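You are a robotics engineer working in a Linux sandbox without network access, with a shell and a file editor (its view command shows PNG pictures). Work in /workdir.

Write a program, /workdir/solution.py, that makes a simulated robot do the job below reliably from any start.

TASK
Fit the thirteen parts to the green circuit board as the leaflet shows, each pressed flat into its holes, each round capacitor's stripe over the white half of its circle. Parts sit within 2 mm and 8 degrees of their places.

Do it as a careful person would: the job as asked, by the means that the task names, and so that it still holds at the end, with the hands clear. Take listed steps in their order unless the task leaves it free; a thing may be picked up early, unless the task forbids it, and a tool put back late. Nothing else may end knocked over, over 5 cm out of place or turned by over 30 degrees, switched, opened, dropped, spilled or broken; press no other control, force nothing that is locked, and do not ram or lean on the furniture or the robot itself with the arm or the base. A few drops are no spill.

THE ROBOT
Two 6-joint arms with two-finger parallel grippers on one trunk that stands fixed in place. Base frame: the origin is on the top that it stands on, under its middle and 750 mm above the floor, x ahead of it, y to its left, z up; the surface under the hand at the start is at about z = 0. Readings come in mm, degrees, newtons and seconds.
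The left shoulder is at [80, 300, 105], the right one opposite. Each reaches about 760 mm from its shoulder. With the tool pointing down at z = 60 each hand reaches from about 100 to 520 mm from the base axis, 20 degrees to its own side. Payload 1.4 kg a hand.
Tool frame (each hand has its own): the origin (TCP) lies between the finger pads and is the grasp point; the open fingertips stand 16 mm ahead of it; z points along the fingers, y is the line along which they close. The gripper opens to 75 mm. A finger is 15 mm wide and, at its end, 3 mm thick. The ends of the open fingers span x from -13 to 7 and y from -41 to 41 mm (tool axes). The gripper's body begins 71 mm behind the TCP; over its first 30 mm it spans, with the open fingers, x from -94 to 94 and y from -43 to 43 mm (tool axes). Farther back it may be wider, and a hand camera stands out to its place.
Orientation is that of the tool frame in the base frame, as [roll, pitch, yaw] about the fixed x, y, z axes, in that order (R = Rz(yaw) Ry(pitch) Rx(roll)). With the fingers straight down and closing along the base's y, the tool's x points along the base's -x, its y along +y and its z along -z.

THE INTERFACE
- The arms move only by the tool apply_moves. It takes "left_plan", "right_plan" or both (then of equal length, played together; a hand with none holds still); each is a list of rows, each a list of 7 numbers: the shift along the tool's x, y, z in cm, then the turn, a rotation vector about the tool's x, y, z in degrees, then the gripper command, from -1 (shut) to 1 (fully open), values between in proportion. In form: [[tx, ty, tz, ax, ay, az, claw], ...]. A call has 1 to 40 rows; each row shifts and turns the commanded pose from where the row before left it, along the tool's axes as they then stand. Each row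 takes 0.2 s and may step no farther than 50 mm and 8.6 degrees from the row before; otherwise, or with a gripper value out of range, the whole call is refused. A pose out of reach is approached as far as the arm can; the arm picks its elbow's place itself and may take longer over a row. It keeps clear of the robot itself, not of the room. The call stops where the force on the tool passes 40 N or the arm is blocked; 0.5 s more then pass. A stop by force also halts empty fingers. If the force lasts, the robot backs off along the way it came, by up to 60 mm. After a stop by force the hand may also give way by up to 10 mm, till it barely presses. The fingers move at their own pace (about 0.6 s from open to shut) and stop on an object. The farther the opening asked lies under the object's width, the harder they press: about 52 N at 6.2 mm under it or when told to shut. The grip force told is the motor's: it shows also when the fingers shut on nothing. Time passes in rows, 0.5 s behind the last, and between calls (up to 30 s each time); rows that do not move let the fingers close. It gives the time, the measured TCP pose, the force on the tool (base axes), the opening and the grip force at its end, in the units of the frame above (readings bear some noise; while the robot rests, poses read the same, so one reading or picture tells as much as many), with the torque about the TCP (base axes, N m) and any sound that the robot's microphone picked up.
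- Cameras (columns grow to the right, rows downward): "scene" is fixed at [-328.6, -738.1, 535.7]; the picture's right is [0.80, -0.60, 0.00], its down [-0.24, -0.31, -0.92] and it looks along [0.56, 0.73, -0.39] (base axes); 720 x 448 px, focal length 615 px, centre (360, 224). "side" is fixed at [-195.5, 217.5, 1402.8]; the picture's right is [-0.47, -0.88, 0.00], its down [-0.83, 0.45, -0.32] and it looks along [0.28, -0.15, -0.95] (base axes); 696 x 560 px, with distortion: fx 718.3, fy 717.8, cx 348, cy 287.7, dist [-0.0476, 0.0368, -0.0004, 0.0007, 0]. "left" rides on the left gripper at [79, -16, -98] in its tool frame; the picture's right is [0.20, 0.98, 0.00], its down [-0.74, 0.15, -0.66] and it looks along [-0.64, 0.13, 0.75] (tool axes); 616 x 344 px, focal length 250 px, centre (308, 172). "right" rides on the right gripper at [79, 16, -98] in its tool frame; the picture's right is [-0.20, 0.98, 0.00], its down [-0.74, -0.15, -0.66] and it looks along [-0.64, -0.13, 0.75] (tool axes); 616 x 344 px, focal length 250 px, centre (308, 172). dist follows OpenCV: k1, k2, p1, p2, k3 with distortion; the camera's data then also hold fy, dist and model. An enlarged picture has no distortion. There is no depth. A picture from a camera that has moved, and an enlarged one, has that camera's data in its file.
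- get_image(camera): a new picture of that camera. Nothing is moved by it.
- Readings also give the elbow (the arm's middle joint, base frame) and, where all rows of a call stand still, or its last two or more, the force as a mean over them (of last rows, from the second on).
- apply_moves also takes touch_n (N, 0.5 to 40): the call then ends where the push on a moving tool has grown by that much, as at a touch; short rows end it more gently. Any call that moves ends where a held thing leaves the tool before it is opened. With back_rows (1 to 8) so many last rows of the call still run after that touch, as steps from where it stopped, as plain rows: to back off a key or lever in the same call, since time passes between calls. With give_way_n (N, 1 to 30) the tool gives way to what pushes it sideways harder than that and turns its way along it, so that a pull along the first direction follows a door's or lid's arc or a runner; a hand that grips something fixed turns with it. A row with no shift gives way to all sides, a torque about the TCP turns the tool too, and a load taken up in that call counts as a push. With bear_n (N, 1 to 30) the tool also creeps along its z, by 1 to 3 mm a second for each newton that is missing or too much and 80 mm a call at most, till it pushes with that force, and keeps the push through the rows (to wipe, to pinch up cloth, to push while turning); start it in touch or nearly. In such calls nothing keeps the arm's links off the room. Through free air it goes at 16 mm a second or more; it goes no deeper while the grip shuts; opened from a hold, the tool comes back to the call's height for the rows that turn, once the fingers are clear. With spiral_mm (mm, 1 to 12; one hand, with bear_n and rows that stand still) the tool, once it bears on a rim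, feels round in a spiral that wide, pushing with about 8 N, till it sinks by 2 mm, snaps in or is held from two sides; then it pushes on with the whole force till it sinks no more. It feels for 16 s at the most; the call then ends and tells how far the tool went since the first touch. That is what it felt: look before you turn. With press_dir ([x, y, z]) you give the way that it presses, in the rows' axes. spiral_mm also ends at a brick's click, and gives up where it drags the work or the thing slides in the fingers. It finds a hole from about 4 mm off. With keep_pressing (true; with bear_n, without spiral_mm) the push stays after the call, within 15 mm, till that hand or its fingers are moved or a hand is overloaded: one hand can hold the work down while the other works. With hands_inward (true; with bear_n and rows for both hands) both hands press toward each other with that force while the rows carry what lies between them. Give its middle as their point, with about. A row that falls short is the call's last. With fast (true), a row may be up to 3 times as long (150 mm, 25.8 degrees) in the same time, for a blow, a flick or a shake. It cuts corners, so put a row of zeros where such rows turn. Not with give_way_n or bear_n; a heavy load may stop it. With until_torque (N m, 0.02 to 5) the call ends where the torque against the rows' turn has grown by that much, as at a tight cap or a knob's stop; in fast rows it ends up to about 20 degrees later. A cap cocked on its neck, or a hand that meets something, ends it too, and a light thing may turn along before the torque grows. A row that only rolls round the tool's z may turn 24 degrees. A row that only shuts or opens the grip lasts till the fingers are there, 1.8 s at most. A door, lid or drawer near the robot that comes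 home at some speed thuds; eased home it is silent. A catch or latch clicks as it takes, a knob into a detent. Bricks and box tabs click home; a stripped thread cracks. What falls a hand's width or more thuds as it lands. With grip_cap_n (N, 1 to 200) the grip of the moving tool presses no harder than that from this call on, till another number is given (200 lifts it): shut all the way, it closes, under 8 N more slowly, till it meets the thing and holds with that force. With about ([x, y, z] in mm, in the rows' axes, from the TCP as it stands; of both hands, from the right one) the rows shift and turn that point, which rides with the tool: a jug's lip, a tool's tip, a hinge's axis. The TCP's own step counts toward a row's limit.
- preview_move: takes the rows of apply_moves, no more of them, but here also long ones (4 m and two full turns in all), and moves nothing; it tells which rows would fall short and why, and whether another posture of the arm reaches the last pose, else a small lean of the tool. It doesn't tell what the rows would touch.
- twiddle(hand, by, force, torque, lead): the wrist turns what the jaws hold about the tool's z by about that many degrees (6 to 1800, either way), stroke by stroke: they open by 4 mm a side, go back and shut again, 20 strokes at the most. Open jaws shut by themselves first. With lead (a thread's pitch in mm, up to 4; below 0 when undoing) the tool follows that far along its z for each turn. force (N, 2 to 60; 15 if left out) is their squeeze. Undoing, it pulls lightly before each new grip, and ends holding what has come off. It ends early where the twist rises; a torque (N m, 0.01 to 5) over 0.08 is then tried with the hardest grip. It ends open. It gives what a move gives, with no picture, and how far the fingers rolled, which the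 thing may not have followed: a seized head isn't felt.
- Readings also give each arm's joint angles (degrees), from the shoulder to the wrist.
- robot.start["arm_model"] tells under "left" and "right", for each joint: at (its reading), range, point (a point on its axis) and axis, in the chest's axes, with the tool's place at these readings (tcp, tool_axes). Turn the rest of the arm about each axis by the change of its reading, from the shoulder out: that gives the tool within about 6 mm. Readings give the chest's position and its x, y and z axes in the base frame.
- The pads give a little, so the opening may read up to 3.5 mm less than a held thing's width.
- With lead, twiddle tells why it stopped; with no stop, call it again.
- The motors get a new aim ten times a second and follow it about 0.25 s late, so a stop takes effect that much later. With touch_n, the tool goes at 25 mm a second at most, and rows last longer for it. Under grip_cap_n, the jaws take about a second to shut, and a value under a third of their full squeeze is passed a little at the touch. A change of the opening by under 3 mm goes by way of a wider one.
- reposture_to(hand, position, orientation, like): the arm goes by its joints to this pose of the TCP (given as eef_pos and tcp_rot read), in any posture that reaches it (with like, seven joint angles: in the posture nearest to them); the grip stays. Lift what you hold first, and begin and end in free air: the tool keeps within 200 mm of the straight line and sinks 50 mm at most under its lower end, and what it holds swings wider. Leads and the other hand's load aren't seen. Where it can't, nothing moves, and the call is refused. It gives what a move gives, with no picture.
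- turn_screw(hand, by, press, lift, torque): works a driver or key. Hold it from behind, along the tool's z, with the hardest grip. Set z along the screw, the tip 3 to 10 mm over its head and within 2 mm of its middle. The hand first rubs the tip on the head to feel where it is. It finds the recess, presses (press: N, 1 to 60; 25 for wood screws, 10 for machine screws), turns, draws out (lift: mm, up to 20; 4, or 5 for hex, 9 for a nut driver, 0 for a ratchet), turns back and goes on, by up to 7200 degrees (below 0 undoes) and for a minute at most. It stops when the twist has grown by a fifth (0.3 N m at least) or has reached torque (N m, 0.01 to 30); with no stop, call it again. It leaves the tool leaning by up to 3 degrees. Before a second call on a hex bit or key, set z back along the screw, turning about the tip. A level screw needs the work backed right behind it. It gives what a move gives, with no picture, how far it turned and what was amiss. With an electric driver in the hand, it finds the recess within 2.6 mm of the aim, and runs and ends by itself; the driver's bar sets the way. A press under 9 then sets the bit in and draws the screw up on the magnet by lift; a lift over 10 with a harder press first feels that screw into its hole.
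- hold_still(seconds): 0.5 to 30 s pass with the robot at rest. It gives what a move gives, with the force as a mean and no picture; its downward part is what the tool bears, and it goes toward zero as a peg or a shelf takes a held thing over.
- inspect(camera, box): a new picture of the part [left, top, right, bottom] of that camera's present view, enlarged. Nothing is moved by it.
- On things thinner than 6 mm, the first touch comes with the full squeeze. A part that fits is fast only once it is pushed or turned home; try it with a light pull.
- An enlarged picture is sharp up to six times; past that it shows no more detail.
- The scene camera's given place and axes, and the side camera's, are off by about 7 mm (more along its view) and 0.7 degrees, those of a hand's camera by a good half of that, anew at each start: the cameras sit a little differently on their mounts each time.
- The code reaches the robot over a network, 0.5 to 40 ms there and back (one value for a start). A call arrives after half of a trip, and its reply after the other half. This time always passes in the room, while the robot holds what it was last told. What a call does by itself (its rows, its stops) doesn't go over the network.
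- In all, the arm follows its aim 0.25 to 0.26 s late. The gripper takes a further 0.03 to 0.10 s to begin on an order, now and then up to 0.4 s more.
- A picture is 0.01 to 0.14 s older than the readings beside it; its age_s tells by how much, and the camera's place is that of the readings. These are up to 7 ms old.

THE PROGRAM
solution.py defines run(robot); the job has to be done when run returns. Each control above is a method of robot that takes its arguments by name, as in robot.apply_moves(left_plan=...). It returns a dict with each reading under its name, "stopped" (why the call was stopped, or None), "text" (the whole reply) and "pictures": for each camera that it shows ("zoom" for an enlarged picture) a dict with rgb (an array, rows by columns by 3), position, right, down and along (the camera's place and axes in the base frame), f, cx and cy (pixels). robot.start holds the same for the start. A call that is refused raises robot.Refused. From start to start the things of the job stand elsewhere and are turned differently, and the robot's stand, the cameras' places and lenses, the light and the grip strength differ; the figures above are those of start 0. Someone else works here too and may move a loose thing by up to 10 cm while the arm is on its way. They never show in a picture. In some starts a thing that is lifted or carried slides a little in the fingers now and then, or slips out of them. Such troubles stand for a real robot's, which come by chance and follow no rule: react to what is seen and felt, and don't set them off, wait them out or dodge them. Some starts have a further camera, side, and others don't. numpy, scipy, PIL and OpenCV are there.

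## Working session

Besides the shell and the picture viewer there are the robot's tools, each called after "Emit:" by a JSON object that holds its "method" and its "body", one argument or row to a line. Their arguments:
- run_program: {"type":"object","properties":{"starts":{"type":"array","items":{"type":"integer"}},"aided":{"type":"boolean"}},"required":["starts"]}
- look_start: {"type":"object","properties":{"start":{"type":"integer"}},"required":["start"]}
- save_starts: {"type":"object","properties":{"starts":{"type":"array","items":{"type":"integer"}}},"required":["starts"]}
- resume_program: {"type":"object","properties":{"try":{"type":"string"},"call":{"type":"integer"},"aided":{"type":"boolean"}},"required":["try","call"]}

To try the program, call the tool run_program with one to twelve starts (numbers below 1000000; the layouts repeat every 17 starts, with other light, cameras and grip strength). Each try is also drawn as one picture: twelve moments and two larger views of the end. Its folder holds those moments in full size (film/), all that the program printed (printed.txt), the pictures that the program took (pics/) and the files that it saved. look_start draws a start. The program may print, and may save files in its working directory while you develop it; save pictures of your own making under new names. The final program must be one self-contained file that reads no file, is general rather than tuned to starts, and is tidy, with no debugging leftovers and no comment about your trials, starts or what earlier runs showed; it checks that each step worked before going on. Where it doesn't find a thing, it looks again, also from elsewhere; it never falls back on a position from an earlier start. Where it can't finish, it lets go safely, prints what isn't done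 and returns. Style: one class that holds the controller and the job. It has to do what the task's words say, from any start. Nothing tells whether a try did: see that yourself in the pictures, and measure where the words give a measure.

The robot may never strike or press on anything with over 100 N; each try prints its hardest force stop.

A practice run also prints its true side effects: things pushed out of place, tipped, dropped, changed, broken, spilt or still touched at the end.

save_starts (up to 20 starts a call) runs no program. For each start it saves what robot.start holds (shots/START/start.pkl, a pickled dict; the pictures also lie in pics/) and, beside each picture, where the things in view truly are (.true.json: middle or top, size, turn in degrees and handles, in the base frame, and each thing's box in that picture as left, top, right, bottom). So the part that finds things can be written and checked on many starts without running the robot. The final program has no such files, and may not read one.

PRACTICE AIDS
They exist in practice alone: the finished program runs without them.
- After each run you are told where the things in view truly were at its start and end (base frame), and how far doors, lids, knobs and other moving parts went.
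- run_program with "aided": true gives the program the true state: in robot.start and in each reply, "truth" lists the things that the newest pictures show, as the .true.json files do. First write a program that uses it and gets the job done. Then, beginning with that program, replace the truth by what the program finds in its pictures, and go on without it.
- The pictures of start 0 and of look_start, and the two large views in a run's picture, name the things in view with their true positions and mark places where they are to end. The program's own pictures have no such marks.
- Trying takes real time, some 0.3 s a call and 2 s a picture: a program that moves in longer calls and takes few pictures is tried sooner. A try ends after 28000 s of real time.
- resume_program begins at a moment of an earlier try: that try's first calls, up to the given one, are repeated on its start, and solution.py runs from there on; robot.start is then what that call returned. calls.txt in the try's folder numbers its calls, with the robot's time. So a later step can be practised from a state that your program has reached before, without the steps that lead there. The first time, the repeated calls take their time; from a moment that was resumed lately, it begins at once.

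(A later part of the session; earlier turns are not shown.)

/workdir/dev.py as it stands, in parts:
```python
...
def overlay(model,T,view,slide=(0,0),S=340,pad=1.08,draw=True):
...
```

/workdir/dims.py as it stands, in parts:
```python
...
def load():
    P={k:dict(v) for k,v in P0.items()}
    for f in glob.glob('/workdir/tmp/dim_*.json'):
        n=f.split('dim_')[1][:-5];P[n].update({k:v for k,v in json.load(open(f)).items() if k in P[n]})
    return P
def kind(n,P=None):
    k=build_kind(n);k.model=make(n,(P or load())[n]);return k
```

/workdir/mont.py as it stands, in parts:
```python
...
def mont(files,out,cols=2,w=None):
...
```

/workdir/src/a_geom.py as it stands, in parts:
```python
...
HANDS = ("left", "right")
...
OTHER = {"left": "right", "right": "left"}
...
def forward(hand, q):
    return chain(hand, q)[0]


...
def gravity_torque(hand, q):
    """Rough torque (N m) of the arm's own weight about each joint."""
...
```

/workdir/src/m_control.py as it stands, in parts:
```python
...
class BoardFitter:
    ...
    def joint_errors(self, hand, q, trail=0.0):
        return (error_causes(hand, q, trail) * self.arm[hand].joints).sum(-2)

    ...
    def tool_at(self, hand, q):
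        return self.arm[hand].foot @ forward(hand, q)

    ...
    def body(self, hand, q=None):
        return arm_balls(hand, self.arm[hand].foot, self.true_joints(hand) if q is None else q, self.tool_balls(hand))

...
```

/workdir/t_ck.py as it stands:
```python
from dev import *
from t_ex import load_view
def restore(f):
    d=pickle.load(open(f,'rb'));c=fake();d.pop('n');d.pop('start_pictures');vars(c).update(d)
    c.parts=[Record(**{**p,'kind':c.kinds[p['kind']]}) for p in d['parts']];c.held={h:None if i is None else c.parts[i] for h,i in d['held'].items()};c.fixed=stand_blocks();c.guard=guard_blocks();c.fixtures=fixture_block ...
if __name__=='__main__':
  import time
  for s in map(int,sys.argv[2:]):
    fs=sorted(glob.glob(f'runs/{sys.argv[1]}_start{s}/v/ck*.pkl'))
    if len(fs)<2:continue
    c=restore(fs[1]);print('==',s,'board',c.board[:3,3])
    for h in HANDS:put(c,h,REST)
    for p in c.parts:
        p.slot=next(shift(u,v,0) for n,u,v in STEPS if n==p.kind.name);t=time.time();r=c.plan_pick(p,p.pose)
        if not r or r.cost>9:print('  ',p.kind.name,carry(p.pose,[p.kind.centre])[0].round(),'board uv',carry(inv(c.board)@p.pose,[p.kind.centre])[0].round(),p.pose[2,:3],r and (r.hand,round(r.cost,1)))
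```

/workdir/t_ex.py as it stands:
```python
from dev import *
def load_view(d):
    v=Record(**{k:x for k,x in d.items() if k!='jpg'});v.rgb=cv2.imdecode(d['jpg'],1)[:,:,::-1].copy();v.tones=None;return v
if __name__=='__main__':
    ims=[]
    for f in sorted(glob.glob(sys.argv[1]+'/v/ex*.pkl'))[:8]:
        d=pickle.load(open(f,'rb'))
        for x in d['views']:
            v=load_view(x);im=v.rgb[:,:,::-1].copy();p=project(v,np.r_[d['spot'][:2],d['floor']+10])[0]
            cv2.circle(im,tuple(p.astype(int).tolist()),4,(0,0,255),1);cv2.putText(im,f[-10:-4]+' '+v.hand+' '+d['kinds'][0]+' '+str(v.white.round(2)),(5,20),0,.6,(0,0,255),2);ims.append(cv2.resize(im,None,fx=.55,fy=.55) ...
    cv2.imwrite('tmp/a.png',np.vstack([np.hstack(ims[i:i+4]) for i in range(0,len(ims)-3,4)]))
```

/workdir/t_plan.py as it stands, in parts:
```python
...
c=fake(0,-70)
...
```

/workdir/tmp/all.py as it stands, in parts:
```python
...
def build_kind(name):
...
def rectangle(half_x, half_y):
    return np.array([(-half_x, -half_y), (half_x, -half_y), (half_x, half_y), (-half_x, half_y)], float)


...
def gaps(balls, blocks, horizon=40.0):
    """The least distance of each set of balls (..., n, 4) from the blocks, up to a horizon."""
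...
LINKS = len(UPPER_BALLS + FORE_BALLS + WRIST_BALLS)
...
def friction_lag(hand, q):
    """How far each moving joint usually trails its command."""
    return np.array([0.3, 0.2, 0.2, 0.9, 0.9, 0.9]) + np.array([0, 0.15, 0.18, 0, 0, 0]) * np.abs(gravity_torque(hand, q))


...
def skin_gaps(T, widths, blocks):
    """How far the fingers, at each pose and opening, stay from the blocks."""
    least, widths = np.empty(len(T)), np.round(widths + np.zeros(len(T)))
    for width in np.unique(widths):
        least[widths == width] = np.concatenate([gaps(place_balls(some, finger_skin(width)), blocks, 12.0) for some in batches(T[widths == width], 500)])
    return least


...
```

```bash
cd /workdir && export OMP_NUM_THREADS=1 && cat > t_v.py <<'E'
from t_ex import *
KS={}
def kind_of(n):
    if n not in KS:KS[n]=build_kind(n)
    return KS[n]
def getv(run,s,n):
    d=pickle.load(open(f'runs/{run}_start{s}/v/{n:04d}.pkl','rb'));v=load_view(d);v.k=kind_of(d['kind']);return v
def tile(v,T,label,S=270,draw=True,pad=1.25):
    im=overlay(v.k.model,T,v,S=S,pad=pad,draw=draw);cv2.putText(im,label,(3,14),0,.45,(0,255,255),1);return im
if __name__=='__main__':
    ims=[]
    for a in sys.argv[2:]:
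        s,n=map(int,a.split(':'));v=getv(sys.argv[1],s,n);T=v.fit if v.fit is not None else v.guess
        ims+=[tile(v,T,a,draw=False),tile(v,T,v.kind)]
    mont(ims,'tmp/a.png',4 if len(ims)<=16 else 6)
E
cat mont.py; cat > t_m2.py <<'E'
from dev import *
def moves(run,s):
    f=open(f'runs/{run}_start{s}/moves.pkl','rb');out=[]
    while True:
        try:out.append(pickle.load(f))
        except EOFError:return out
if __name__=='__main__':
    for m in moves(sys.argv[1],sys.argv[2]):
        if int(sys.argv[3])<=m['n']<=int(sys.argv[4]):print(m['n'],m['hand'],len(m['commands']),'cmd',m['commands'][-1],'trail',m['q']-m['commands'][-1],'other',m['other'],'w %.1f %.1f'%(m['width'],m['other_width']))
E
python3 t_m2.py 022 34 498 508;python3 t_m2.py 022 34 570 597
```

```text
import sys,cv2,numpy as np
def mont(files,out,cols=2,w=None):
    ims=[cv2.imread(f) if isinstance(f,str) else f for f in files]
    if w: ims=[cv2.resize(i,(w,int(i.shape[0]*w/i.shape[1])),interpolation=cv2.INTER_AREA if i.shape[1]>w else cv2.INTER_CUBIC) for i in ims]
    H=max(i.shape[0] for i in ims);W=max(i.shape[1] for i in ims)
    rows=(len(ims)+cols-1)//cols
    o=np.zeros((rows*H,cols*W,3),np.uint8)
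    for k,i in enumerate(ims):
        o[k//cols*H:k//cols*H+i.shape[0],k%cols*W:k%cols*W+i.shape[1]]=i
        if isinstance(files[k],str): cv2.putText(o,files[k].split('/')[-1][:-4],(k%cols*W+3,k//cols*H+14),0,0.5,(0,255,255),1)
    cv2.imwrite(out,o)
if __name__=='__main__':
    mont(sys.argv[4:],sys.argv[1],int(sys.argv[2]),int(sys.argv[3]) or None)
499 left 17 cmd [ 79.37  -0.09 133.65  45.23 165.75  20.46] trail [-0.35  1.56 -1.4   1.38 -1.46 -0.78] other [-55.79  -3.07  96.18  75.6   89.47  -1.17] w 16.9 31.7
502 right 28 cmd [ 34.02  24.73 112.32   1.96  23.47  63.83] trail [ 0.04 -1.47  0.19  0.44  0.64 -1.11] other [ 79.08   1.29 132.49  46.23 164.52  19.77] w 29.6 16.9
504 right 5 cmd [ 38.12  25.15 114.09  -6.38  28.68  70.46] trail [-0.28 -1.29  0.31  1.23 -0.76 -1.66] other [ 79.1    1.28 132.5   46.3  164.52  19.83] w 29.6 16.9
506 right 4 cmd [ 39.23  20.82 113.46  -7.68  32.49  66.4 ] trail [-0.34  1.59  1.09  0.58 -0.77  0.23] other [ 79.1    1.28 132.5   46.3  164.52  19.83] w 29.6 16.9
507 right 5 cmd [ 40.82  27.74 110.93 -11.19  28.75  73.4 ] trail [-1.04 -1.28  2.21  1.79  0.55 -1.73] other [ 79.08   1.14 132.96  46.92 164.42  19.77] w 29.4 16.9
508 right 4 cmd [ 38.3   20.82 115.28  -5.73  32.49  66.4 ] trail [ 0.48  1.47 -0.25 -1.37 -0.96  0.57] other [ 79.12   1.26 132.89  46.41 164.48  19.92] w 29.6 16.9
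572 right 21 cmd [ 65.18 -13.03 153.71 -29.78  98.93  71.3 ] trail [ 0.04 -0.12 -0.38  0.35 -0.23 -1.05] other [  8.87 -17.22 139.96  46.37  44.68  79.75] w 21.6 25.0
574 right 5 cmd [ 64.32  -4.92 147.56 -33.65  97.66  71.16] trail [ 0.74 -0.39  2.07  0.28  0.98 -0.72] other [  8.84 -17.19 139.91  46.37  44.64  79.67] w 21.6 25.0
576 right 4 cmd [ 64.56  -3.57 146.36 -31.   100.64  73.41] trail [ 0.53 -0.18  1.65 -1.95 -0.61 -1.12] other [  8.84 -17.17 139.88  46.39  44.64  79.66] w 21.6 25.0
577 right 5 cmd [ 63.2    1.29 144.09 -36.56  96.07  68.73] trail [ 0.55 -0.67  2.67  0.73  1.02  0.66] other [  8.02 -17.07 139.81  46.32  46.49  79.11] w 21.6 25.0
578 right 4 cmd [ 65.48  -5.36 148.56 -31.   100.64  73.41] trail [-0.15  1.52 -0.18 -2.24 -0.42 -1.26] other [  8.08 -17.21 139.83  46.36  44.69  79.17] w 21.6 25.0
579 right 6 cmd [ 67.28 -14.91 154.39 -26.72 102.68  73.57] trail [ 0.08  1.42 -0.24 -2.22 -0.08 -0.77] other [  8.1  -17.11 139.71  46.46  44.67  79.06] w 21.6 25.0
581 right 21 cmd [-55.69  -2.34  94.39  77.16  88.36  -1.57] trail [-0.03 -0.99  1.92 -1.52  0.8   0.38] other [  8.15 -17.2  139.73  46.44  44.65  79.09] w 21.6 25.0
583 left 5 cmd [ -5.45  -3.94 125.97  56.85  47.53  83.1 ] trail [ 0.56 -0.3   0.54 -0.74 -1.28 -1.03] other [-55.84  -3.34  96.32  75.85  89.02  -1.41] w 25.0 21.6
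586 right 25 cmd [ 45.46  11.76 126.15 -20.92  60.28  68.32] trail [-0.26 -1.08 -0.03  0.38  1.36 -1.07] other [ -4.96  -4.22 126.38  56.28  46.4   82.25] w 21.6 25.0
588 right 5 cmd [ 47.65  16.87 119.3  -21.38  64.2   68.58] trail [-0.37 -1.05  2.18  0.24 -0.49 -0.87] other [ -4.98  -4.23 126.34  56.35  46.4   82.22] w 21.6 25.0
590 right 3 cmd [ 46.6   19.12 120.69 -27.41  60.42  71.46] trail [ 0.43 -1.06  0.7   0.47  1.27 -1.19] other [ -4.98  -4.19 126.28  56.37  46.4   82.23] w 21.6 25.0
591 right 5 cmd [ 48.94  21.27 115.43 -20.33  65.19  67.34] trail [-0.33 -0.94  1.89 -1.92 -0.73  0.79] other [ -5.    -4.2  126.32  56.3   46.51  82.37] w 21.6 25.0
592 right 4 cmd [ 46.46  16.35 122.48 -27.41  60.42  71.46] trail [ 0.65  1.72 -0.45  0.4   1.34 -0.97] other [ -4.95  -4.16 126.21  56.7   46.59  82.4 ] w 21.6 25.0
593 right 5 cmd [ 48.97  20.96 114.87 -19.56  65.07  67.43] trail [-0.28 -1.13  2.11 -1.78 -0.38  0.96] other [ -4.97  -4.13 126.17  56.74  46.59  82.37] w 21.6 25.0
594 right 4 cmd [ 46.46  16.35 122.48 -27.41  60.42  71.46] trail [ 0.62  1.8  -0.68  0.93  1.23 -1.22] other [ -4.94  -4.1  126.1   56.93  46.62  82.36] w 21.6 25.0
595 right 5 cmd [ 48.93  21.   114.55 -19.44  64.79  67.32] trail [-0.16 -1.12  2.43 -2.33 -0.41  1.05] other [ -4.94  -4.09 126.06  56.95  46.62  82.36] w 21.6 25.0
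596 right 2 cmd [ 48.93  21.   114.55 -19.44  64.79  67.32] trail [-0.06 -1.11  2.26 -2.25 -0.16  0.98] other [ -4.95  -4.16 126.11  56.87  46.72  82.48] w 9.1 25.0
597 left 1 cmd [ -4.95  -4.16 126.11  56.87  46.72  82.48] trail [ 0.16  0.01 -0.04  0.06 -0.   -0.05] other [ 48.86  19.9  116.78 -21.66  64.63  68.29] w 25.0 8.8
```

```bash
cd /workdir && export OMP_NUM_THREADS=1 && cat > t_fr.py <<'E'
from t_m2 import *
def data(run,s,lo=0,hi=1e9):
    out={h:[] for h in HANDS};last={}
    for m in moves(run,s):
        h=m['hand'];c=m['commands'];prev=last.get(h);last[h]=m['q'];last[OTHER[h]]=m['other']
        if prev is None or not lo<=m['n']<=hi or len(c)<3:continue
        full=np.r_[[m['q0']],c];d=full[-1]-full[max(-len(full),-6)];moved=m['q']-prev
        ok=(np.abs(d)>2.5)&(np.abs(moved)>1.5)&((np.diff(full[-6:],axis=0)*d>-1e-6).all(0))
        T=forward(h,m['q'])
        out[h].append((np.sign(d)*ok,m['q']-c[-1],gravity_torque(h,m['q']),m['n'],T[2,3],m['width'],m['q']))
    return {h:[np.array(a) for a in zip(*v)] for h,v in out.items()}
if __name__=='__main__':
  for s in range(34,42):
    D=data('022',s,0,400)
    for h in HANDS:
        sg,tr,tau,n,z,w,q=D[h];line=''
        for j in range(6):
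            k=sg[:,j]!=0;A=np.c_[-sg[k,j],-sg[k,j]*np.abs(tau[k,j]),tau[k,j]] if j in(1,2,3) else -sg[k,j][:,None]
            x=np.linalg.lstsq(A,tr[k,j],rcond=None)[0];r=tr[k,j]-A@x;r0=tr[k,j]+sg[k,j]*friction_lag(h,q[k])[:,j]
            line+=' | '+' '.join('%.2f'%a for a in x)+' (%.2f %.2f)'%(np.sqrt((r0**2).mean()),r.std())
        print(s,h[0],k.sum(),line)
E
python3 t_fr.py
```

```text
34 l 53  | 0.45 (0.29 0.22) | 0.32 0.15 0.04 (0.30 0.22) | 0.61 0.08 0.01 (0.27 0.25) | 0.71 0.59 0.13 (0.36 0.27) | 1.04 (0.31 0.28) | 0.95 (0.35 0.32)
34 r 68  | 0.36 (0.24 0.23) | 0.09 0.15 0.00 (0.27 0.24) | 0.67 0.09 0.08 (0.57 0.41) | 0.77 0.25 -0.02 (0.49 0.47) | 1.12 (0.37 0.28) | 1.04 (0.43 0.37)
35 l 57  | 0.42 (0.35 0.32) | 0.25 0.14 -0.00 (0.31 0.30) | 0.06 0.20 0.04 (0.33 0.26) | 0.82 0.88 -0.27 (0.48 0.37) | 1.04 (0.33 0.29) | 0.70 (0.55 0.51)
35 r 61  | 0.45 (0.32 0.27) | 0.29 0.15 0.02 (0.24 0.20) | -0.10 0.23 0.02 (0.25 0.23) | 0.83 0.42 0.07 (0.38 0.31) | 0.97 (0.37 0.31) | 1.00 (0.32 0.30)
36 l 54  | 0.54 (0.37 0.27) | 0.24 0.13 0.02 (0.24 0.19) | 0.07 0.19 0.07 (0.44 0.25) | 0.82 0.65 -0.42 (0.42 0.36) | 1.01 (0.36 0.31) | 1.00 (0.32 0.30)
36 r 69  | 0.51 (0.31 0.18) | 0.13 0.16 -0.02 (0.33 0.29) | 0.42 0.13 0.12 (0.77 0.47) | 0.78 0.37 -0.01 (0.47 0.44) | 1.13 (0.37 0.28) | 0.92 (0.33 0.28)
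37 l 69  | 0.48 (0.34 0.24) | 0.34 0.15 0.04 (0.42 0.35) | 0.78 0.06 -0.02 (0.47 0.46) | 0.40 0.85 0.53 (0.47 0.32) | 1.22 (0.42 0.26) | 0.97 (0.39 0.34)
37 r 49  | 0.57 (0.43 0.32) | 0.33 0.16 0.04 (0.39 0.34) | -0.22 0.29 0.07 (0.50 0.33) | 0.80 0.82 -0.51 (0.50 0.33) | 1.23 (0.54 0.42) | 0.85 (0.47 0.46)
38 l 89  | 0.50 (0.28 0.18) | 0.27 0.15 0.03 (0.35 0.28) | 0.89 0.04 0.06 (0.53 0.43) | 0.87 0.38 -0.35 (0.42 0.36) | 1.03 (0.35 0.32) | 0.85 (0.22 0.21)
38 r 30  | 0.51 (0.23 0.09) | 1.08 0.05 -0.03 (0.83 0.79) | 0.09 0.18 -0.01 (0.58 0.57) | 0.84 0.15 0.21 (0.42 0.37) | 1.07 (0.45 0.35) | 0.76 (0.27 0.23)
39 l 56  | 0.41 (0.23 0.20) | 0.19 0.15 0.02 (0.21 0.19) | 0.40 0.11 -0.01 (0.29 0.26) | 0.81 0.20 0.36 (0.34 0.24) | 1.20 (0.41 0.28) | 0.80 (0.53 0.51)
39 r 69  | 0.48 (0.26 0.16) | 0.34 0.14 0.04 (0.36 0.23) | 0.12 0.20 0.04 (0.41 0.35) | 0.85 0.46 -0.26 (0.36 0.27) | 1.21 (0.43 0.29) | 0.94 (0.25 0.22)
40 l 63  | 0.35 (0.26 0.24) | 0.22 0.17 0.02 (0.27 0.23) | -0.39 0.29 0.07 (0.47 0.34) | 0.75 0.62 0.09 (0.43 0.32) | 0.97 (0.34 0.30) | 0.82 (0.26 0.25)
40 r 64  | 0.43 (0.34 0.29) | 0.18 0.16 0.01 (0.28 0.28) | -0.72 0.36 0.08 (0.54 0.39) | 0.72 0.63 -0.04 (0.37 0.30) | 1.04 (0.33 0.29) | 0.94 (0.33 0.32)
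41 l 50  | 0.34 (0.26 0.24) | 0.20 0.14 0.01 (0.26 0.25) | 0.03 0.21 0.04 (0.31 0.25) | 0.73 0.42 0.10 (0.34 0.29) | 1.13 (0.35 0.26) | 0.93 (0.30 0.30)
41 r 74  | 0.42 (0.55 0.53) | 0.24 0.15 0.02 (0.25 0.22) | -0.25 0.26 0.07 (0.49 0.35) | 0.70 0.16 0.04 (0.43 0.38) | 1.01 (0.54 0.48) | 0.88 (0.49 0.48)
```

```bash
cd /workdir && export OMP_NUM_THREADS=1 && cat > t_gap.py <<'E'
from t_ck import *
from t_m2 import moves
def at(run,s,n):
    fs=[f for f in sorted(glob.glob(f'runs/{run}_start{s}/v/ck*.pkl')) if int(f[-8:-4])<=n];c=restore(fs[-1]);m=[m for m in moves(run,s) if m['n']<=n][-1]
    return c,m
def report(c,m):
    h=m['hand'];c.width[h]=m['width'];q=m['q']+c.joint_errors(h,m['q'],m['q']-m['commands'][-1]);B=c.body(h,q);T=c.tool_at(h,q)
    out=[]
    for name,bl in dict(fixed=c.fixed,fixt=c.fixtures,walls=c.walls,odd=c.oddments,guard=c.guard).items():
        if bl:
            g=gaps(B[3:,None],bl);k=np.argmin(g);sk=skin_gaps(T[None],m['width'],bl)[0];out.append('%s %.0f (ball %d) skin %.1f'%(name,g[k],k+3-LINKS,sk))
    sk=[(skin_gaps(T[None],m['width'],[p.block])[0],p.kind.name) for p in c.parts if p.block]
    print(m['n'],h,'tcp',T[:3,3].round(),'z',T[:3,2],'x',T[:3,0],' | '.join(out),['%.1f %s'%a for a in sorted(sk)[:2]])
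if __name__=='__main__':
    for a in sys.argv[2:]:
        s,n=map(int,a.split(':'));report(*at(sys.argv[1],s,n))
E
grep -h -B4 "did not get to their place @ \['advance', 'pick'" runs/022_start3[4-9]/log.txt runs/022_start4*/log.txt | grep -c land; for s in 34 35 36 37 38 39 40 41; do awk -v s=$s '/^\[/{split($1,a,"[");n=a[2]} /=====/{k=$NF} /plan/{p=$0} /#[0-9]+ fit/{f=$1} /land/{l=$0} /did not get to their place.*pick/{print s,k,f,substr(p,8,110),"|",substr(l,12,90)}' runs/022_start$s/log.txt; done | sed 's/  */ /g'
```

```text
31
34 varistor #481 right cost 5.8 at [370. -27. 3.] up [ 1. 0.01 -0.01] tip [-0.6 0. 3.4] lean 20 open 32 | [ 3.92 12.42 -21.1 -2.78 0.37 1.74] room -2 F [-2.9, -4.6, 18.4]
34 capacitor #1058 right cost 3.6 at [148. 8. 13.] up [-0.55 0.83 -0. ] tip [ 1.1 -3.3 12. ] lean 15 open 39 | [ 4.65 -6.24 2.49 1.13 0.98 0.53] room -9 F [2.0, 0.5, 5.2]
35 capacitor #924 right cost 6.2 at [ 323. -107. 6.] up [-0.06 -1. 0. ] tip [0.3 1. 0.1] lean 18 open 20 | [ 5.93 -2.9 -2.11 0.56 0.68 -0.13] room -7 F [-1.0, -1.1, 4.8]
35 sink #1184 right cost 6.1 at [ 408. -252. 7.] up [-0.02 1. 0. ] tip [-0. -3.7 14.6] lean 20 open 43 | [ 6.45 -0.38 -2.5 -0.34 0.79 -0.19] room -7 F [0.2, -2.8, 7.5]
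37 capacitor #777 left cost 18.4 at [372. 255. 5.] up [-1. 0. -0.] tip [ 1.8 -0. 17.3] lean 20 open 33 | [ 2.64 -2.76 -3.1 0.69 0.74 0.02] room -5 F [-0.8, 2.8, 13.1]
38 terminal #344 right cost 5.0 at [421. 45. 4.] up [-1. 0.01 0.01] tip [ 0.9 -0. 1.5] lean 21 open 30 | [ 13.79 18.02 -46.21 -6.94 0.11 -2.17] room 24 F [2.0, 0.0, 19.1]
38 varistor #432 left cost 17.4 at [144. 745. 1.] up [ 1. 0. -0.01] tip [ 1.5 -0. 13.7] lean 20 open 32 | [ 9.48 -3.18 -0.7 0.03 2. 0.57] room -3 F [0.8, 3.7, 2.5]
38 choke #645 left cost 15.1 at [302. 784. 10.] up [ 1. 0. -0.] tip [-4.8 0. 0.7] lean 20 open 32 | [ 7.78 -5.85 3.38 -0.06 1.29 0.33] room -10 F [-0.8, -1.2, 2.2]
38 choke #652 left cost 17.0 at [301. 784. 10.] up [ 1. -0.01 -0.02] tip [ 0.8 -0. 20.5] lean 29 open 32 | [ 6.86 -1.22 5.16 -0.45 1.02 0.04] room -6 F [3.7, 6.3, -0.2]
38 choke #659 left cost 20.0 at [302. 783. 9.] up [ 1. 0.01 -0.01] tip [-5.5 0. -1.2] lean 19 open 32 | [ 8.34 -2.98 1.72 -0.27 1.73 0.27] room -5 F [3.5, 6.1, 2.3]
38 choke #666 left cost 20.6 at [302. 786. 9.] up [ 1. 0.01 -0.01] tip [ 2.8 -0. 24. ] lean 30 open 32 | [ 5.88 -1.07 4.59 -0.19 1.08 -0.16] room -6 F [3.2, 6.9, 0.5]
38 capacitor #886 left cost 3.4 at [ 56. 834. 17.] up [-0. -0.34 0.94] tip [-1.5 0.9 16.9] lean 26 open 39 | [ 6.75 -6.71 5.39 0.24 1.49 0.71] room -12 F [-0.5, -2.4, 1.7]
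38 capacitor #893 left cost 6.0 at [ 55. 834. 17.] up [-0. -0.34 0.94] tip [ 2.5 -2.5 14.1] lean 21 open 39 | [ 2.64 -7.83 4.57 0.66 0.74 0.55] room -12 F [0.9, 7.4, 0.8]
38 capacitor #900 left cost 9.4 at [ 55. 835. 17.] up [-0. -0.34 0.94] tip [-4.5 2.7 18.9] lean 26 open 39 | [ 5.07 -7.42 4.31 0.41 1.02 0.84] room -12 F [2.6, 7.4, -0.1]
38 sink #917 left cost 19.7 at [366. 563. 8.] up [ 0.01 -1. -0. ] tip [0. 4.1 6.8] lean 30 open 50 | [ 3.97 -5.5 -2.03 0.03 1.16 0.08] room -7 F [-1.3, -4.2, 9.5]
39 varistor #427 left cost 21.7 at [173. 262. 3.] up [ 1. 0.02 -0.03] tip [ 3.4 0. 21.9] lean 28 open 32 | [ 6.8 0.03 -2.27 0.52 0.97 0.37] room -6 F [-0.9, 1.1, 8.7]
39 capacitor #667 left cost 11.4 at [219. 31. 6.] up [-0.2 -0.98 0. ] tip [-0.4 -0.7 6.5] lean 18 open 20 | [-2.46 7.1 -8.4 -0.21 -0.16 0.71] room -3 F [2.5, -3.4, 5.1]
39 sink #935 left cost 18.6 at [ 384. -152. 11.] up [0.44 0.9 0.09] tip [ 0. 4.1 24.6] lean 42 open 50 | [ 2.55 -1.04 -2.72 0.08 0.53 -0.22] room -1 F [1.8, 0.9, 3.7]
41 varistor #522 right cost 6.7 at [ 37. 162. 5.] up [ 1. -0. -0.01] tip [-2. 0. 6.3] lean 10 open 32 | [ 2.82 -7.89 -7.97 1.13 0.97 -0.11] room -8 F [1.7, 4.0, 4.0]
41 varistor #532 right cost 10.4 at [ 38. 164. 5.] up [ 1. -0.02 0. ] tip [-0.7 0. 5.8] lean 30 open 32 | [ 2.34 -7.3 -1.8 1.23 0.87 0.75] room -9 F [3.0, 3.9, 0.9]
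41 transformer #1038 left cost 1.3 at [348. 390. 19.] up [-0. 0.01 1. ] tip [-0. -0.2 15.6] lean 20 open 50 | [ 4.42 1.6 -14.68 -2.47 0.79 0.08] room -2 F [-0.2, 0.4, 3.1]
41 transformer #1044 left cost 2.6 at [349. 390. 20.] up [-0. 0.01 1. ] tip [-0. 7.3 18.3] lean 21 open 50 | [ -6.27 4.45 -12.13 1. -0.88 -0.55] room -4 F [0.3, -0.5, 2.1]
41 transformer #1050 left cost 4.4 at [348. 393. 20.] up [-0. 0. 1.] tip [-0. -2.9 19.6] lean 10 open 50 | [ 8.58 -4.16 -11.03 -0.95 0.54 -0.69] room -2 F [0.2, -0.4, 2.1]
41 transformer #1056 left cost 6.2 at [348. 391. 20.] up [-0. 0.01 1. ] tip [ 0. -2.1 14.9] lean 20 open 50 | [ -5.76 4.81 -12.34 1.05 -0.68 -0.16] room -5 F [0.2, -0.6, 0.4]
41 sink #1067 left cost 9.5 at [367. 138. 8.] up [0.01 0.99 0.15] tip [ 0. 5.1 21.3] lean 21 open 43 | [ 6.18 -0.79 -12.72 -0.97 0.67 -0.06] room -2 F [-1.0, 1.1, 8.8]
41 sink #1074 left cost 14.0 at [368. 137. 8.] up [0. 0.99 0.14] tip [ 0. 2.5 19.8] lean 22 open 43 | [ 6.14 -0.43 -15.43 -0.84 0.4 -0.54] room -2 F [-1.2, 2.0, 10.1]
41 sink #1081 left cost 18.0 at [368. 138. 7.] up [0.01 0.99 0.14] tip [ 0. 2.5 19.8] lean 22 open 43 | [ 9.03 0.02 -16.27 -0.84 0.72 -0.44] room -3 F [-3.3, 4.2, 12.1]
41 sink #1088 left cost 22.0 at [367. 137. 8.] up [0.01 0.99 0.14] tip [ 0. 2.5 19.8] lean 22 open 43 | [ 4.71 0.11 -8.39 -1.31 -0.04 -0.34] room -2 F [-1.1, -0.3, 2.3]
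```

```bash
cd /workdir && export OMP_NUM_THREADS=1 && cat > t_fr2.py <<'E'
from t_fr import *
def plot(xs,ys,cs,xr,yr,W=340,H=230,label=''):
    im=np.full((H,W,3),255,np.uint8)
    for y in range(int(yr[0]),int(yr[1])+1):v=int((yr[1]-y)/(yr[1]-yr[0])*H);cv2.line(im,(0,v),(W,v),(200,200,200) if y else (0,0,0),1)
    for x,y,c in zip(xs,ys,cs):cv2.circle(im,(int((x-xr[0])/(xr[1]-xr[0])*W),int((yr[1]-y)/(yr[1]-yr[0])*H)),2,c,-1)
    cv2.putText(im,label,(3,14),0,.45,(0,0,0),1);cv2.rectangle(im,(0,0),(W-1,H-1),(0,0,0));return im
if __name__=='__main__':
  ims=[]
  for s,h in ((34,'right'),(38,'left'),(36,'right'),(41,'left')):
    sg,tr,tau,n,z,w,q=data('022',s)[h]
    for j,x,xr,name in ((1,tau[:,1],(-2,14),'tau'),(2,tau[:,2],(2,9),'tau'),(2,q[:,2],(20,170),'q'),(3,tau[:,3],(-2,2),'tau')):
        k=(sg[:,j]!=0)&(z>45);ims.append(plot(x[k],tr[k,j],[(0,0,255) if a>0 else (255,0,0) for a in sg[k,j]],xr,(-3.5,3.5),label=f'{s}{h} j{j+1} vs {name}'))
  mont(ims,'tmp/a.png',4)
E
python3 t_fr2.py
```

```text
(no output)
```

View /workdir/tmp/a.png

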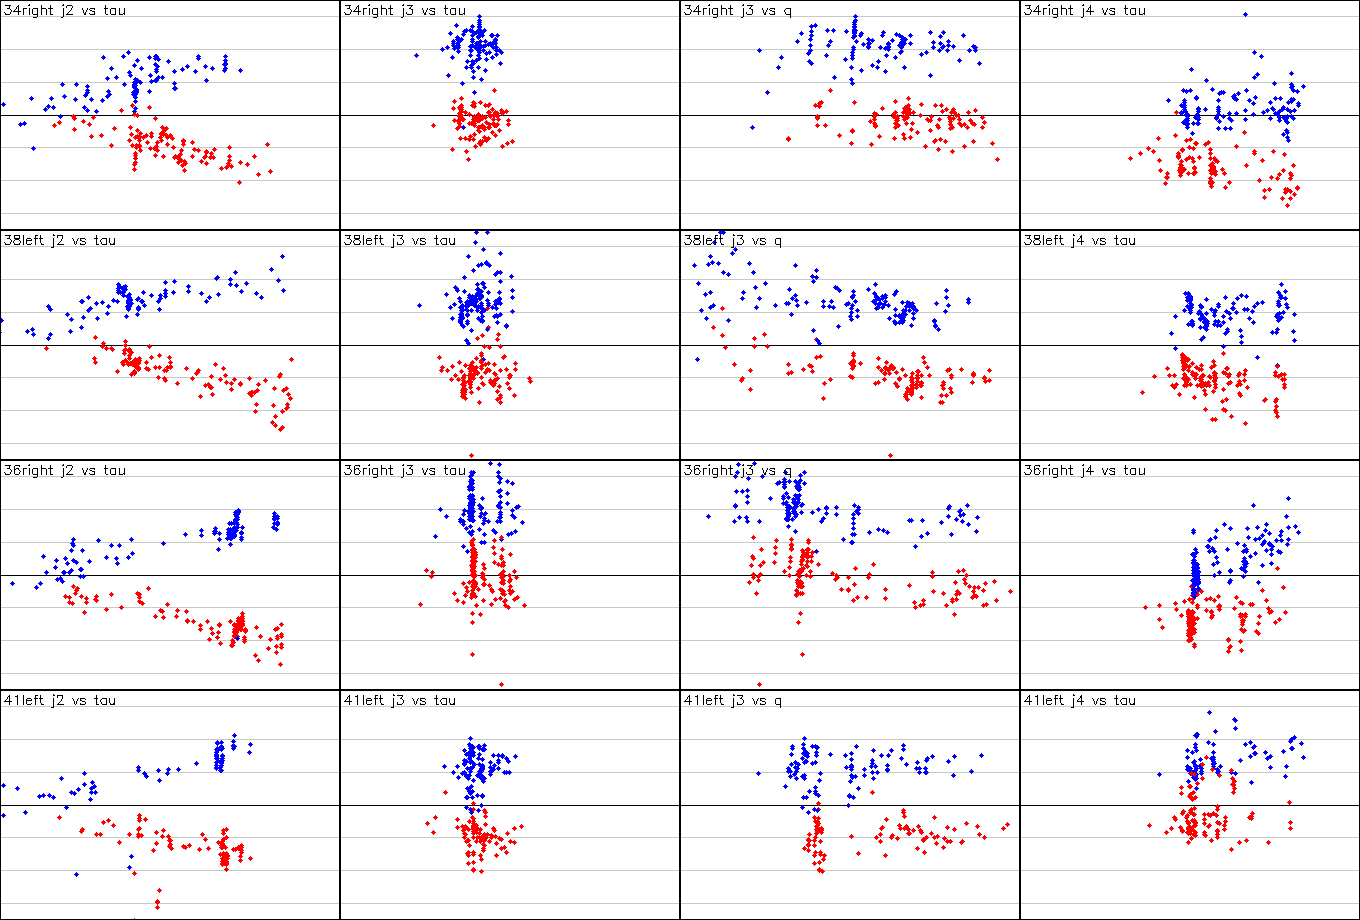

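```bash
cd /workdir && export OMP_NUM_THREADS=1 && cat > t_fr3.py <<'E'
from t_fr2 import *
def lagf(tau):return np.array([.45,.25,.2,.78,1.1,.9])+np.array([0,.15,.18,.45,0,0])*np.abs(tau)
ims=[]
for s,h in ((34,'right'),(38,'left'),(36,'right'),(41,'left')):
    sg,tr,tau,n,z,w,q=data('022',s)[h];res=tr+sg*lagf(tau)
    for j in (0,1,2,3):
        k=(sg[:,j]!=0)&(z>45);ims.append(plot(n[k],res[k,j],[(0,0,255) if a>0 else (255,0,0) for a in sg[k,j]],(0,1400),(-2.5,2.5),label=f'{s}{h} j{j+1} vs n'))
mont(ims,'tmp/a.png',4)
E
python3 t_fr3.py; grep -hE "!! call.*stopped|\?\? call" runs/022_start3[468]/log.txt runs/022_start41/log.txt | grep -v snap | cut -c1-250
```

```text
  ?? call 1114 ['heard: pop']
  ?? call 1129 ['heard: pop']
  ?? call 419 ['heard: pop']
  ?? call 481 ['heard: pop']
  ?? call 378 ['heard: thud']
  ?? call 411 ['heard: pop']
  ?? call 976 ['heard: thud']
  ?? call 1103 ['heard: pop']
  ?? call 946 ['heard: pop']
  ?? call 1024 ['heard: pop']
```

View /workdir/tmp/a.png

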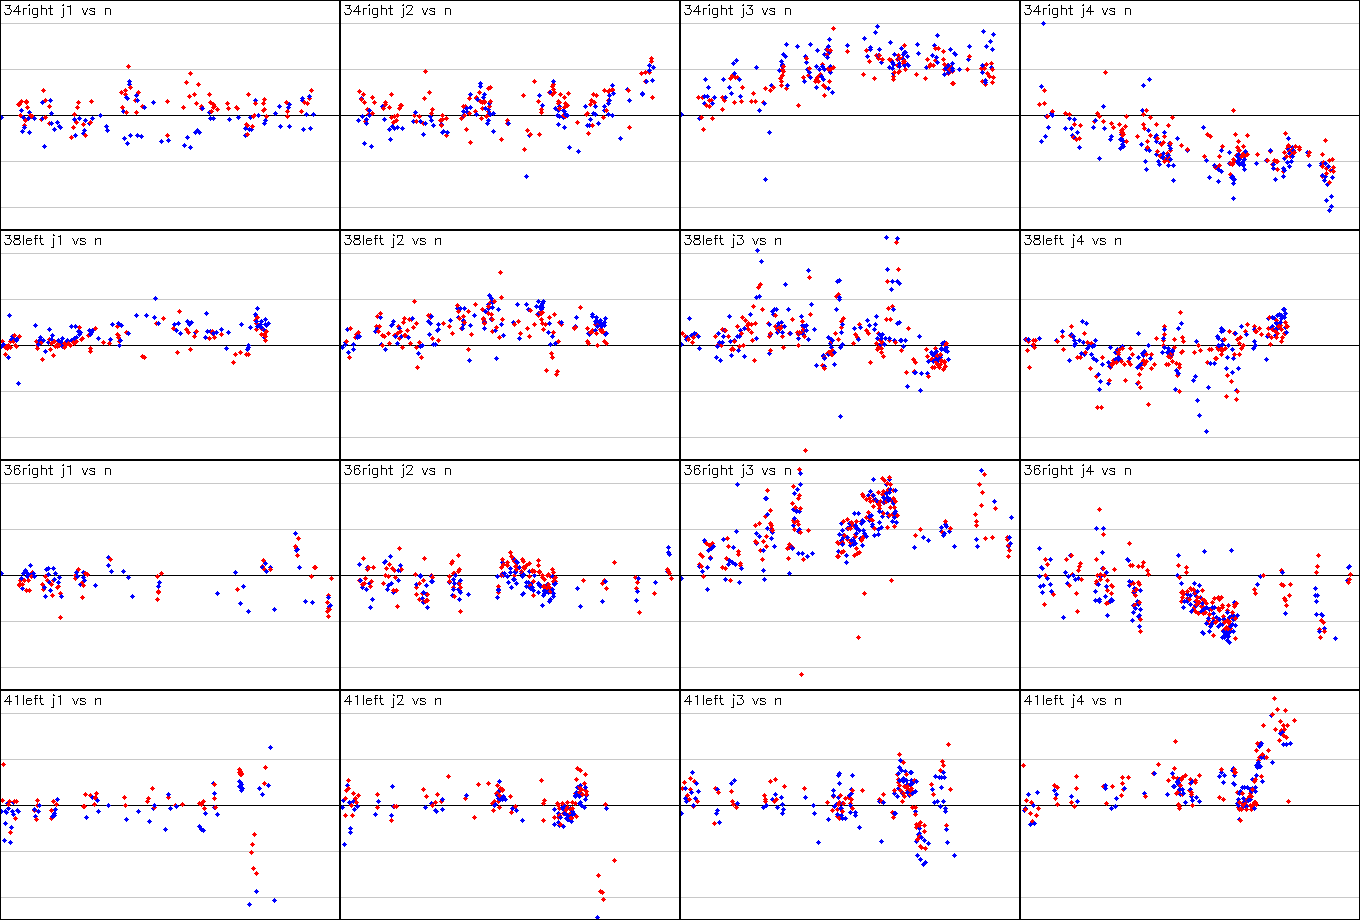

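```bash
cd /workdir && ls runs/022_start36; sed -n '1,6p;700,703p' runs/022_start36/calls.txt | cut -c1-420; python3 - <<'E'
import re
L=open('/workdir/runs/022_start41/calls.txt').read().split('\n')
print([l[:80] for l in L if 'reposture' in l])
E
```

```text
calls.txt
film
film.png
log.txt
moves.pkl
pics
printed.txt
solution.py
v
1 0.9 s reposture_to
2 1.6 s reposture_to
3 2.9 s apply_moves
4 2.9 s preview_move
5 5.4 s apply_moves
6 6.8 s apply_moves
700 865.9 s inspect
701 867.0 s apply_moves
702 868.4 s apply_moves
703 869.5 s apply_moves
['1 0.8 s reposture_to', '2 1.6 s reposture_to']
```

```bash
cd /workdir && export OMP_NUM_THREADS=1 && for s in 34 35 36 37 38 39 40 41; do awk -v s=$s '/=====/{k=$(NF-1)" "$NF} /#[0-9]+ (no )?fit/{f=$0} /TROUBLE.*(t show in|not where)/{sub(/.*\] sup/,"sup",g);g=f;sub(/fit \[.*\]/,"",g);print s,g,k,$(NF-1),$NF}' runs/022_start$s/log.txt; done | sed -E "s/ +/ /g;s/=+ //;s/['\],]//g;s/swell [-0-9.]+//" | awk '{key=$1 $(NF-2) $(NF-3) $NF; if(c[key]++<2)print}'
```

```text
34 #722 sup 0.48 col 0.83 len 208  choke 'regard_both', 'regard_held']
34 #726 sup 0.47 col 0.83 len 208  choke 'regard_both', 'regard_held']
34 #751 sup 0.79 col -0.27 len 59  small capacitor 'hand_over', 'regard_held']
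34 #757 sup 0.76 col 0.01 len 127  small capacitor 'hand_over', 'regard']
34 #762 sup 0.71 col -0.92 len 61  small capacitor 'hand_over', 'regard_held']
34 #768 sup 0.83 col 0.01 len 117  small capacitor 'hand_over', 'regard']
34 #1113 sup 0.70 col 0.02 len 183  large capacitor 'regard_both', 'regard_held']
34 #1128 sup 0.69 col 0.02 len 182  large capacitor 'regard_both', 'regard_held']
34 #1136 sup 0.56 col 0.03 len 374  heat sink 'pick', 'regard']
34 #1148 sup 0.60 col 0.05 len 372  heat sink 'pick', 'regard']
35 #468 sup 0.49 col 0.28 len 139  terminal 'pick', 'regard']
35 #641 sup 0.47 col 0.91 len 76  film capacitor 'regard_both', 'regard_held']
35 #827 sup 0.79 col -0.21 len 121  small capacitor 'hand_over', 'regard']
35 #835 sup 0.75 col -0.17 len 120  small capacitor 'hand_over', 'regard']
35 #1100 sup 0.65 col 0.09 len 211  large capacitor 'regard_both', 'regard_held']
35 #1106 sup 0.66 col 0.09 len 211  large capacitor 'regard_both', 'regard_held']
35 #1173 sup 0.50 col -0.21 len 225  heat sink 'regard_both', 'regard_held']
35 #1176 sup 0.50 col -0.20 len 223  heat sink 'regard_both', 'regard_held']
35 #1209 sup 0.48 col 0.88 len 229  heat sink 'hand_over', 'regard']
35 #1221 sup 0.48 col 0.88 len 216  heat sink 'hand_over', 'regard']
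36 #972 sup 0.80 col 0.10 len 114  small capacitor 'hand_over', 'regard']
36 #1076 sup 0.65 col -0.29 len 66  small capacitor 'pick', 'regard_held']
36 #1080 sup 0.69 col -0.04 len 64  small capacitor 'hand_over', 'regard_held']
36 #1236 sup 0.64 col 0.04 len 182  large capacitor 'regard_both', 'regard_held']
36 #1242 sup 0.67 col 0.06 len 182  large capacitor 'regard_both', 'regard_held']
36 #1367 sup 0.57 col 0.10 len 231  heat sink 'regard_both', 'regard_held']
38 #395 sup 0.73 col 0.02 len 170  inlet 'regard_both', 'regard_held']
38 #410 sup 0.77 col -0.17 len 176  inlet 'regard_both', 'regard_held']
38 #416 sup 0.77 col 0.07 len 170  inlet 'regard_both', 'regard_held']
38 #475 sup 0.77 col -0.03 len 76  varistor 'hand_over', 'regard_held']
38 #478 sup 0.75 col -0.21 len 76  varistor 'hand_over', 'regard_held']
38 #685 sup 0.84 col -0.31 len 50  small capacitor 'hand_over', 'regard_held']
38 #688 sup 0.82 col -0.17 len 50  small capacitor 'hand_over', 'regard_held']
38 #716 sup 0.81 col -0.07 len 111  small capacitor 'hand_over', 'regard']
38 #724 sup 0.80 col 0.06 len 111  small capacitor 'hand_over', 'regard']
38 #853 sup 0.02 col -0.54 len 259  large capacitor 'pick', 'regard']
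38 #907 sup 0.52 col 0.09 len 364  heat sink 'pick', 'regard']
38 #974 sup 0.66 col 0.07 len 188  heat sink 'hand_over', 'regard_held']
38 #1043 sup 0.57 col 0.06 len 225  heat sink 'regard_both', 'regard_held']
39 #392 sup 0.63 col -0.55 len 253  inlet 'pick', 'regard']
39 #402 sup 0.79 col -0.33 len 255  inlet 'pick', 'regard']
39 #412 sup 0.65 col -0.58 len 249  inlet 'pick', 'regard']
39 #422 sup 0.78 col -0.31 len 249  inlet 'pick', 'regard']
39 #715 sup 0.84 col 0.09 len 106  small capacitor 'hand_over', 'regard']
39 #746 sup 0.80 col -0.22 len 97  small capacitor 'hand_over', 'regard']
39 #916 sup 0.71 col 0.08 len 328  heat sink 'pick', 'regard_held']
39 #920 sup 0.59 col 0.02 len 334  heat sink 'hand_over', 'regard_held']
40 #678 sup 0.49 col 0.79 len 209  choke 'regard_both', 'regard_held']
40 #681 sup 0.48 col 0.79 len 210  choke 'regard_both', 'regard_held']
40 #684 sup 0.49 col 0.79 len 208  choke 'regard_both', 'regard_held']
40 #687 sup 0.47 col 0.88 len 209  choke 'regard_both', 'regard_held']
40 #753 sup 0.71 col -0.11 len 111  small capacitor 'hand_over', 'regard']
40 #763 sup 0.75 col 0.03 len 125  small capacitor 'hand_over', 'regard']
40 #997 sup 0.87 col 0.04 len 214  large capacitor 'regard_both', 'regard_held']
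40 #1003 sup 0.87 col 0.04 len 214  large capacitor 'regard_both', 'regard_held']
40 #1035 sup 0.61 col 0.09 len 315  heat sink 'hand_over', 'regard_held']
40 #1057 sup 0.46 col -0.27 len 221  heat sink 'regard_both', 'regard_held']
41 #747 sup 0.78 col 0.10 len 101  small capacitor 'hand_over', 'regard']
41 #821 sup 0.82 col -0.01 len 120  small capacitor 'hand_over', 'regard']
41 #1108 sup 0.37 col 0.79 len 268  heat sink 'hand_over', 'regard']
```

```bash
cd /workdir && export OMP_NUM_THREADS=1 && cat > t_w.py <<'E'
from t_v import *
ims=[]
for a in sys.argv[2:]:
    s,n=map(int,a.split(':'));v=getv(sys.argv[1],s,n);T=v.fit if v.fit is not None else v.guess
    im=overlay(v.k.model,T,v,S=230,pad=1.3,draw=False);im=(255*(im/255.)**(1/.7)).astype(np.uint8);cv2.putText(im,a,(3,14),0,.45,(0,255,255),1);cv2.putText(im,str(v.white.round(2)),(3,224),0,.4,(0,255,255),1)
    ims+=[im,tile(v,T,v.kind,230,pad=1.3)]
mont(ims,'tmp/a.png',6)
E
python3 t_w.py 022 34:722 34:751 34:757 34:762 34:1113 34:1136 35:827 35:1173 35:1209 36:1076 38:410 38:478 38:685 39:392 40:997 40:1057 41:1108 35:468
```

```text
(no output)
```

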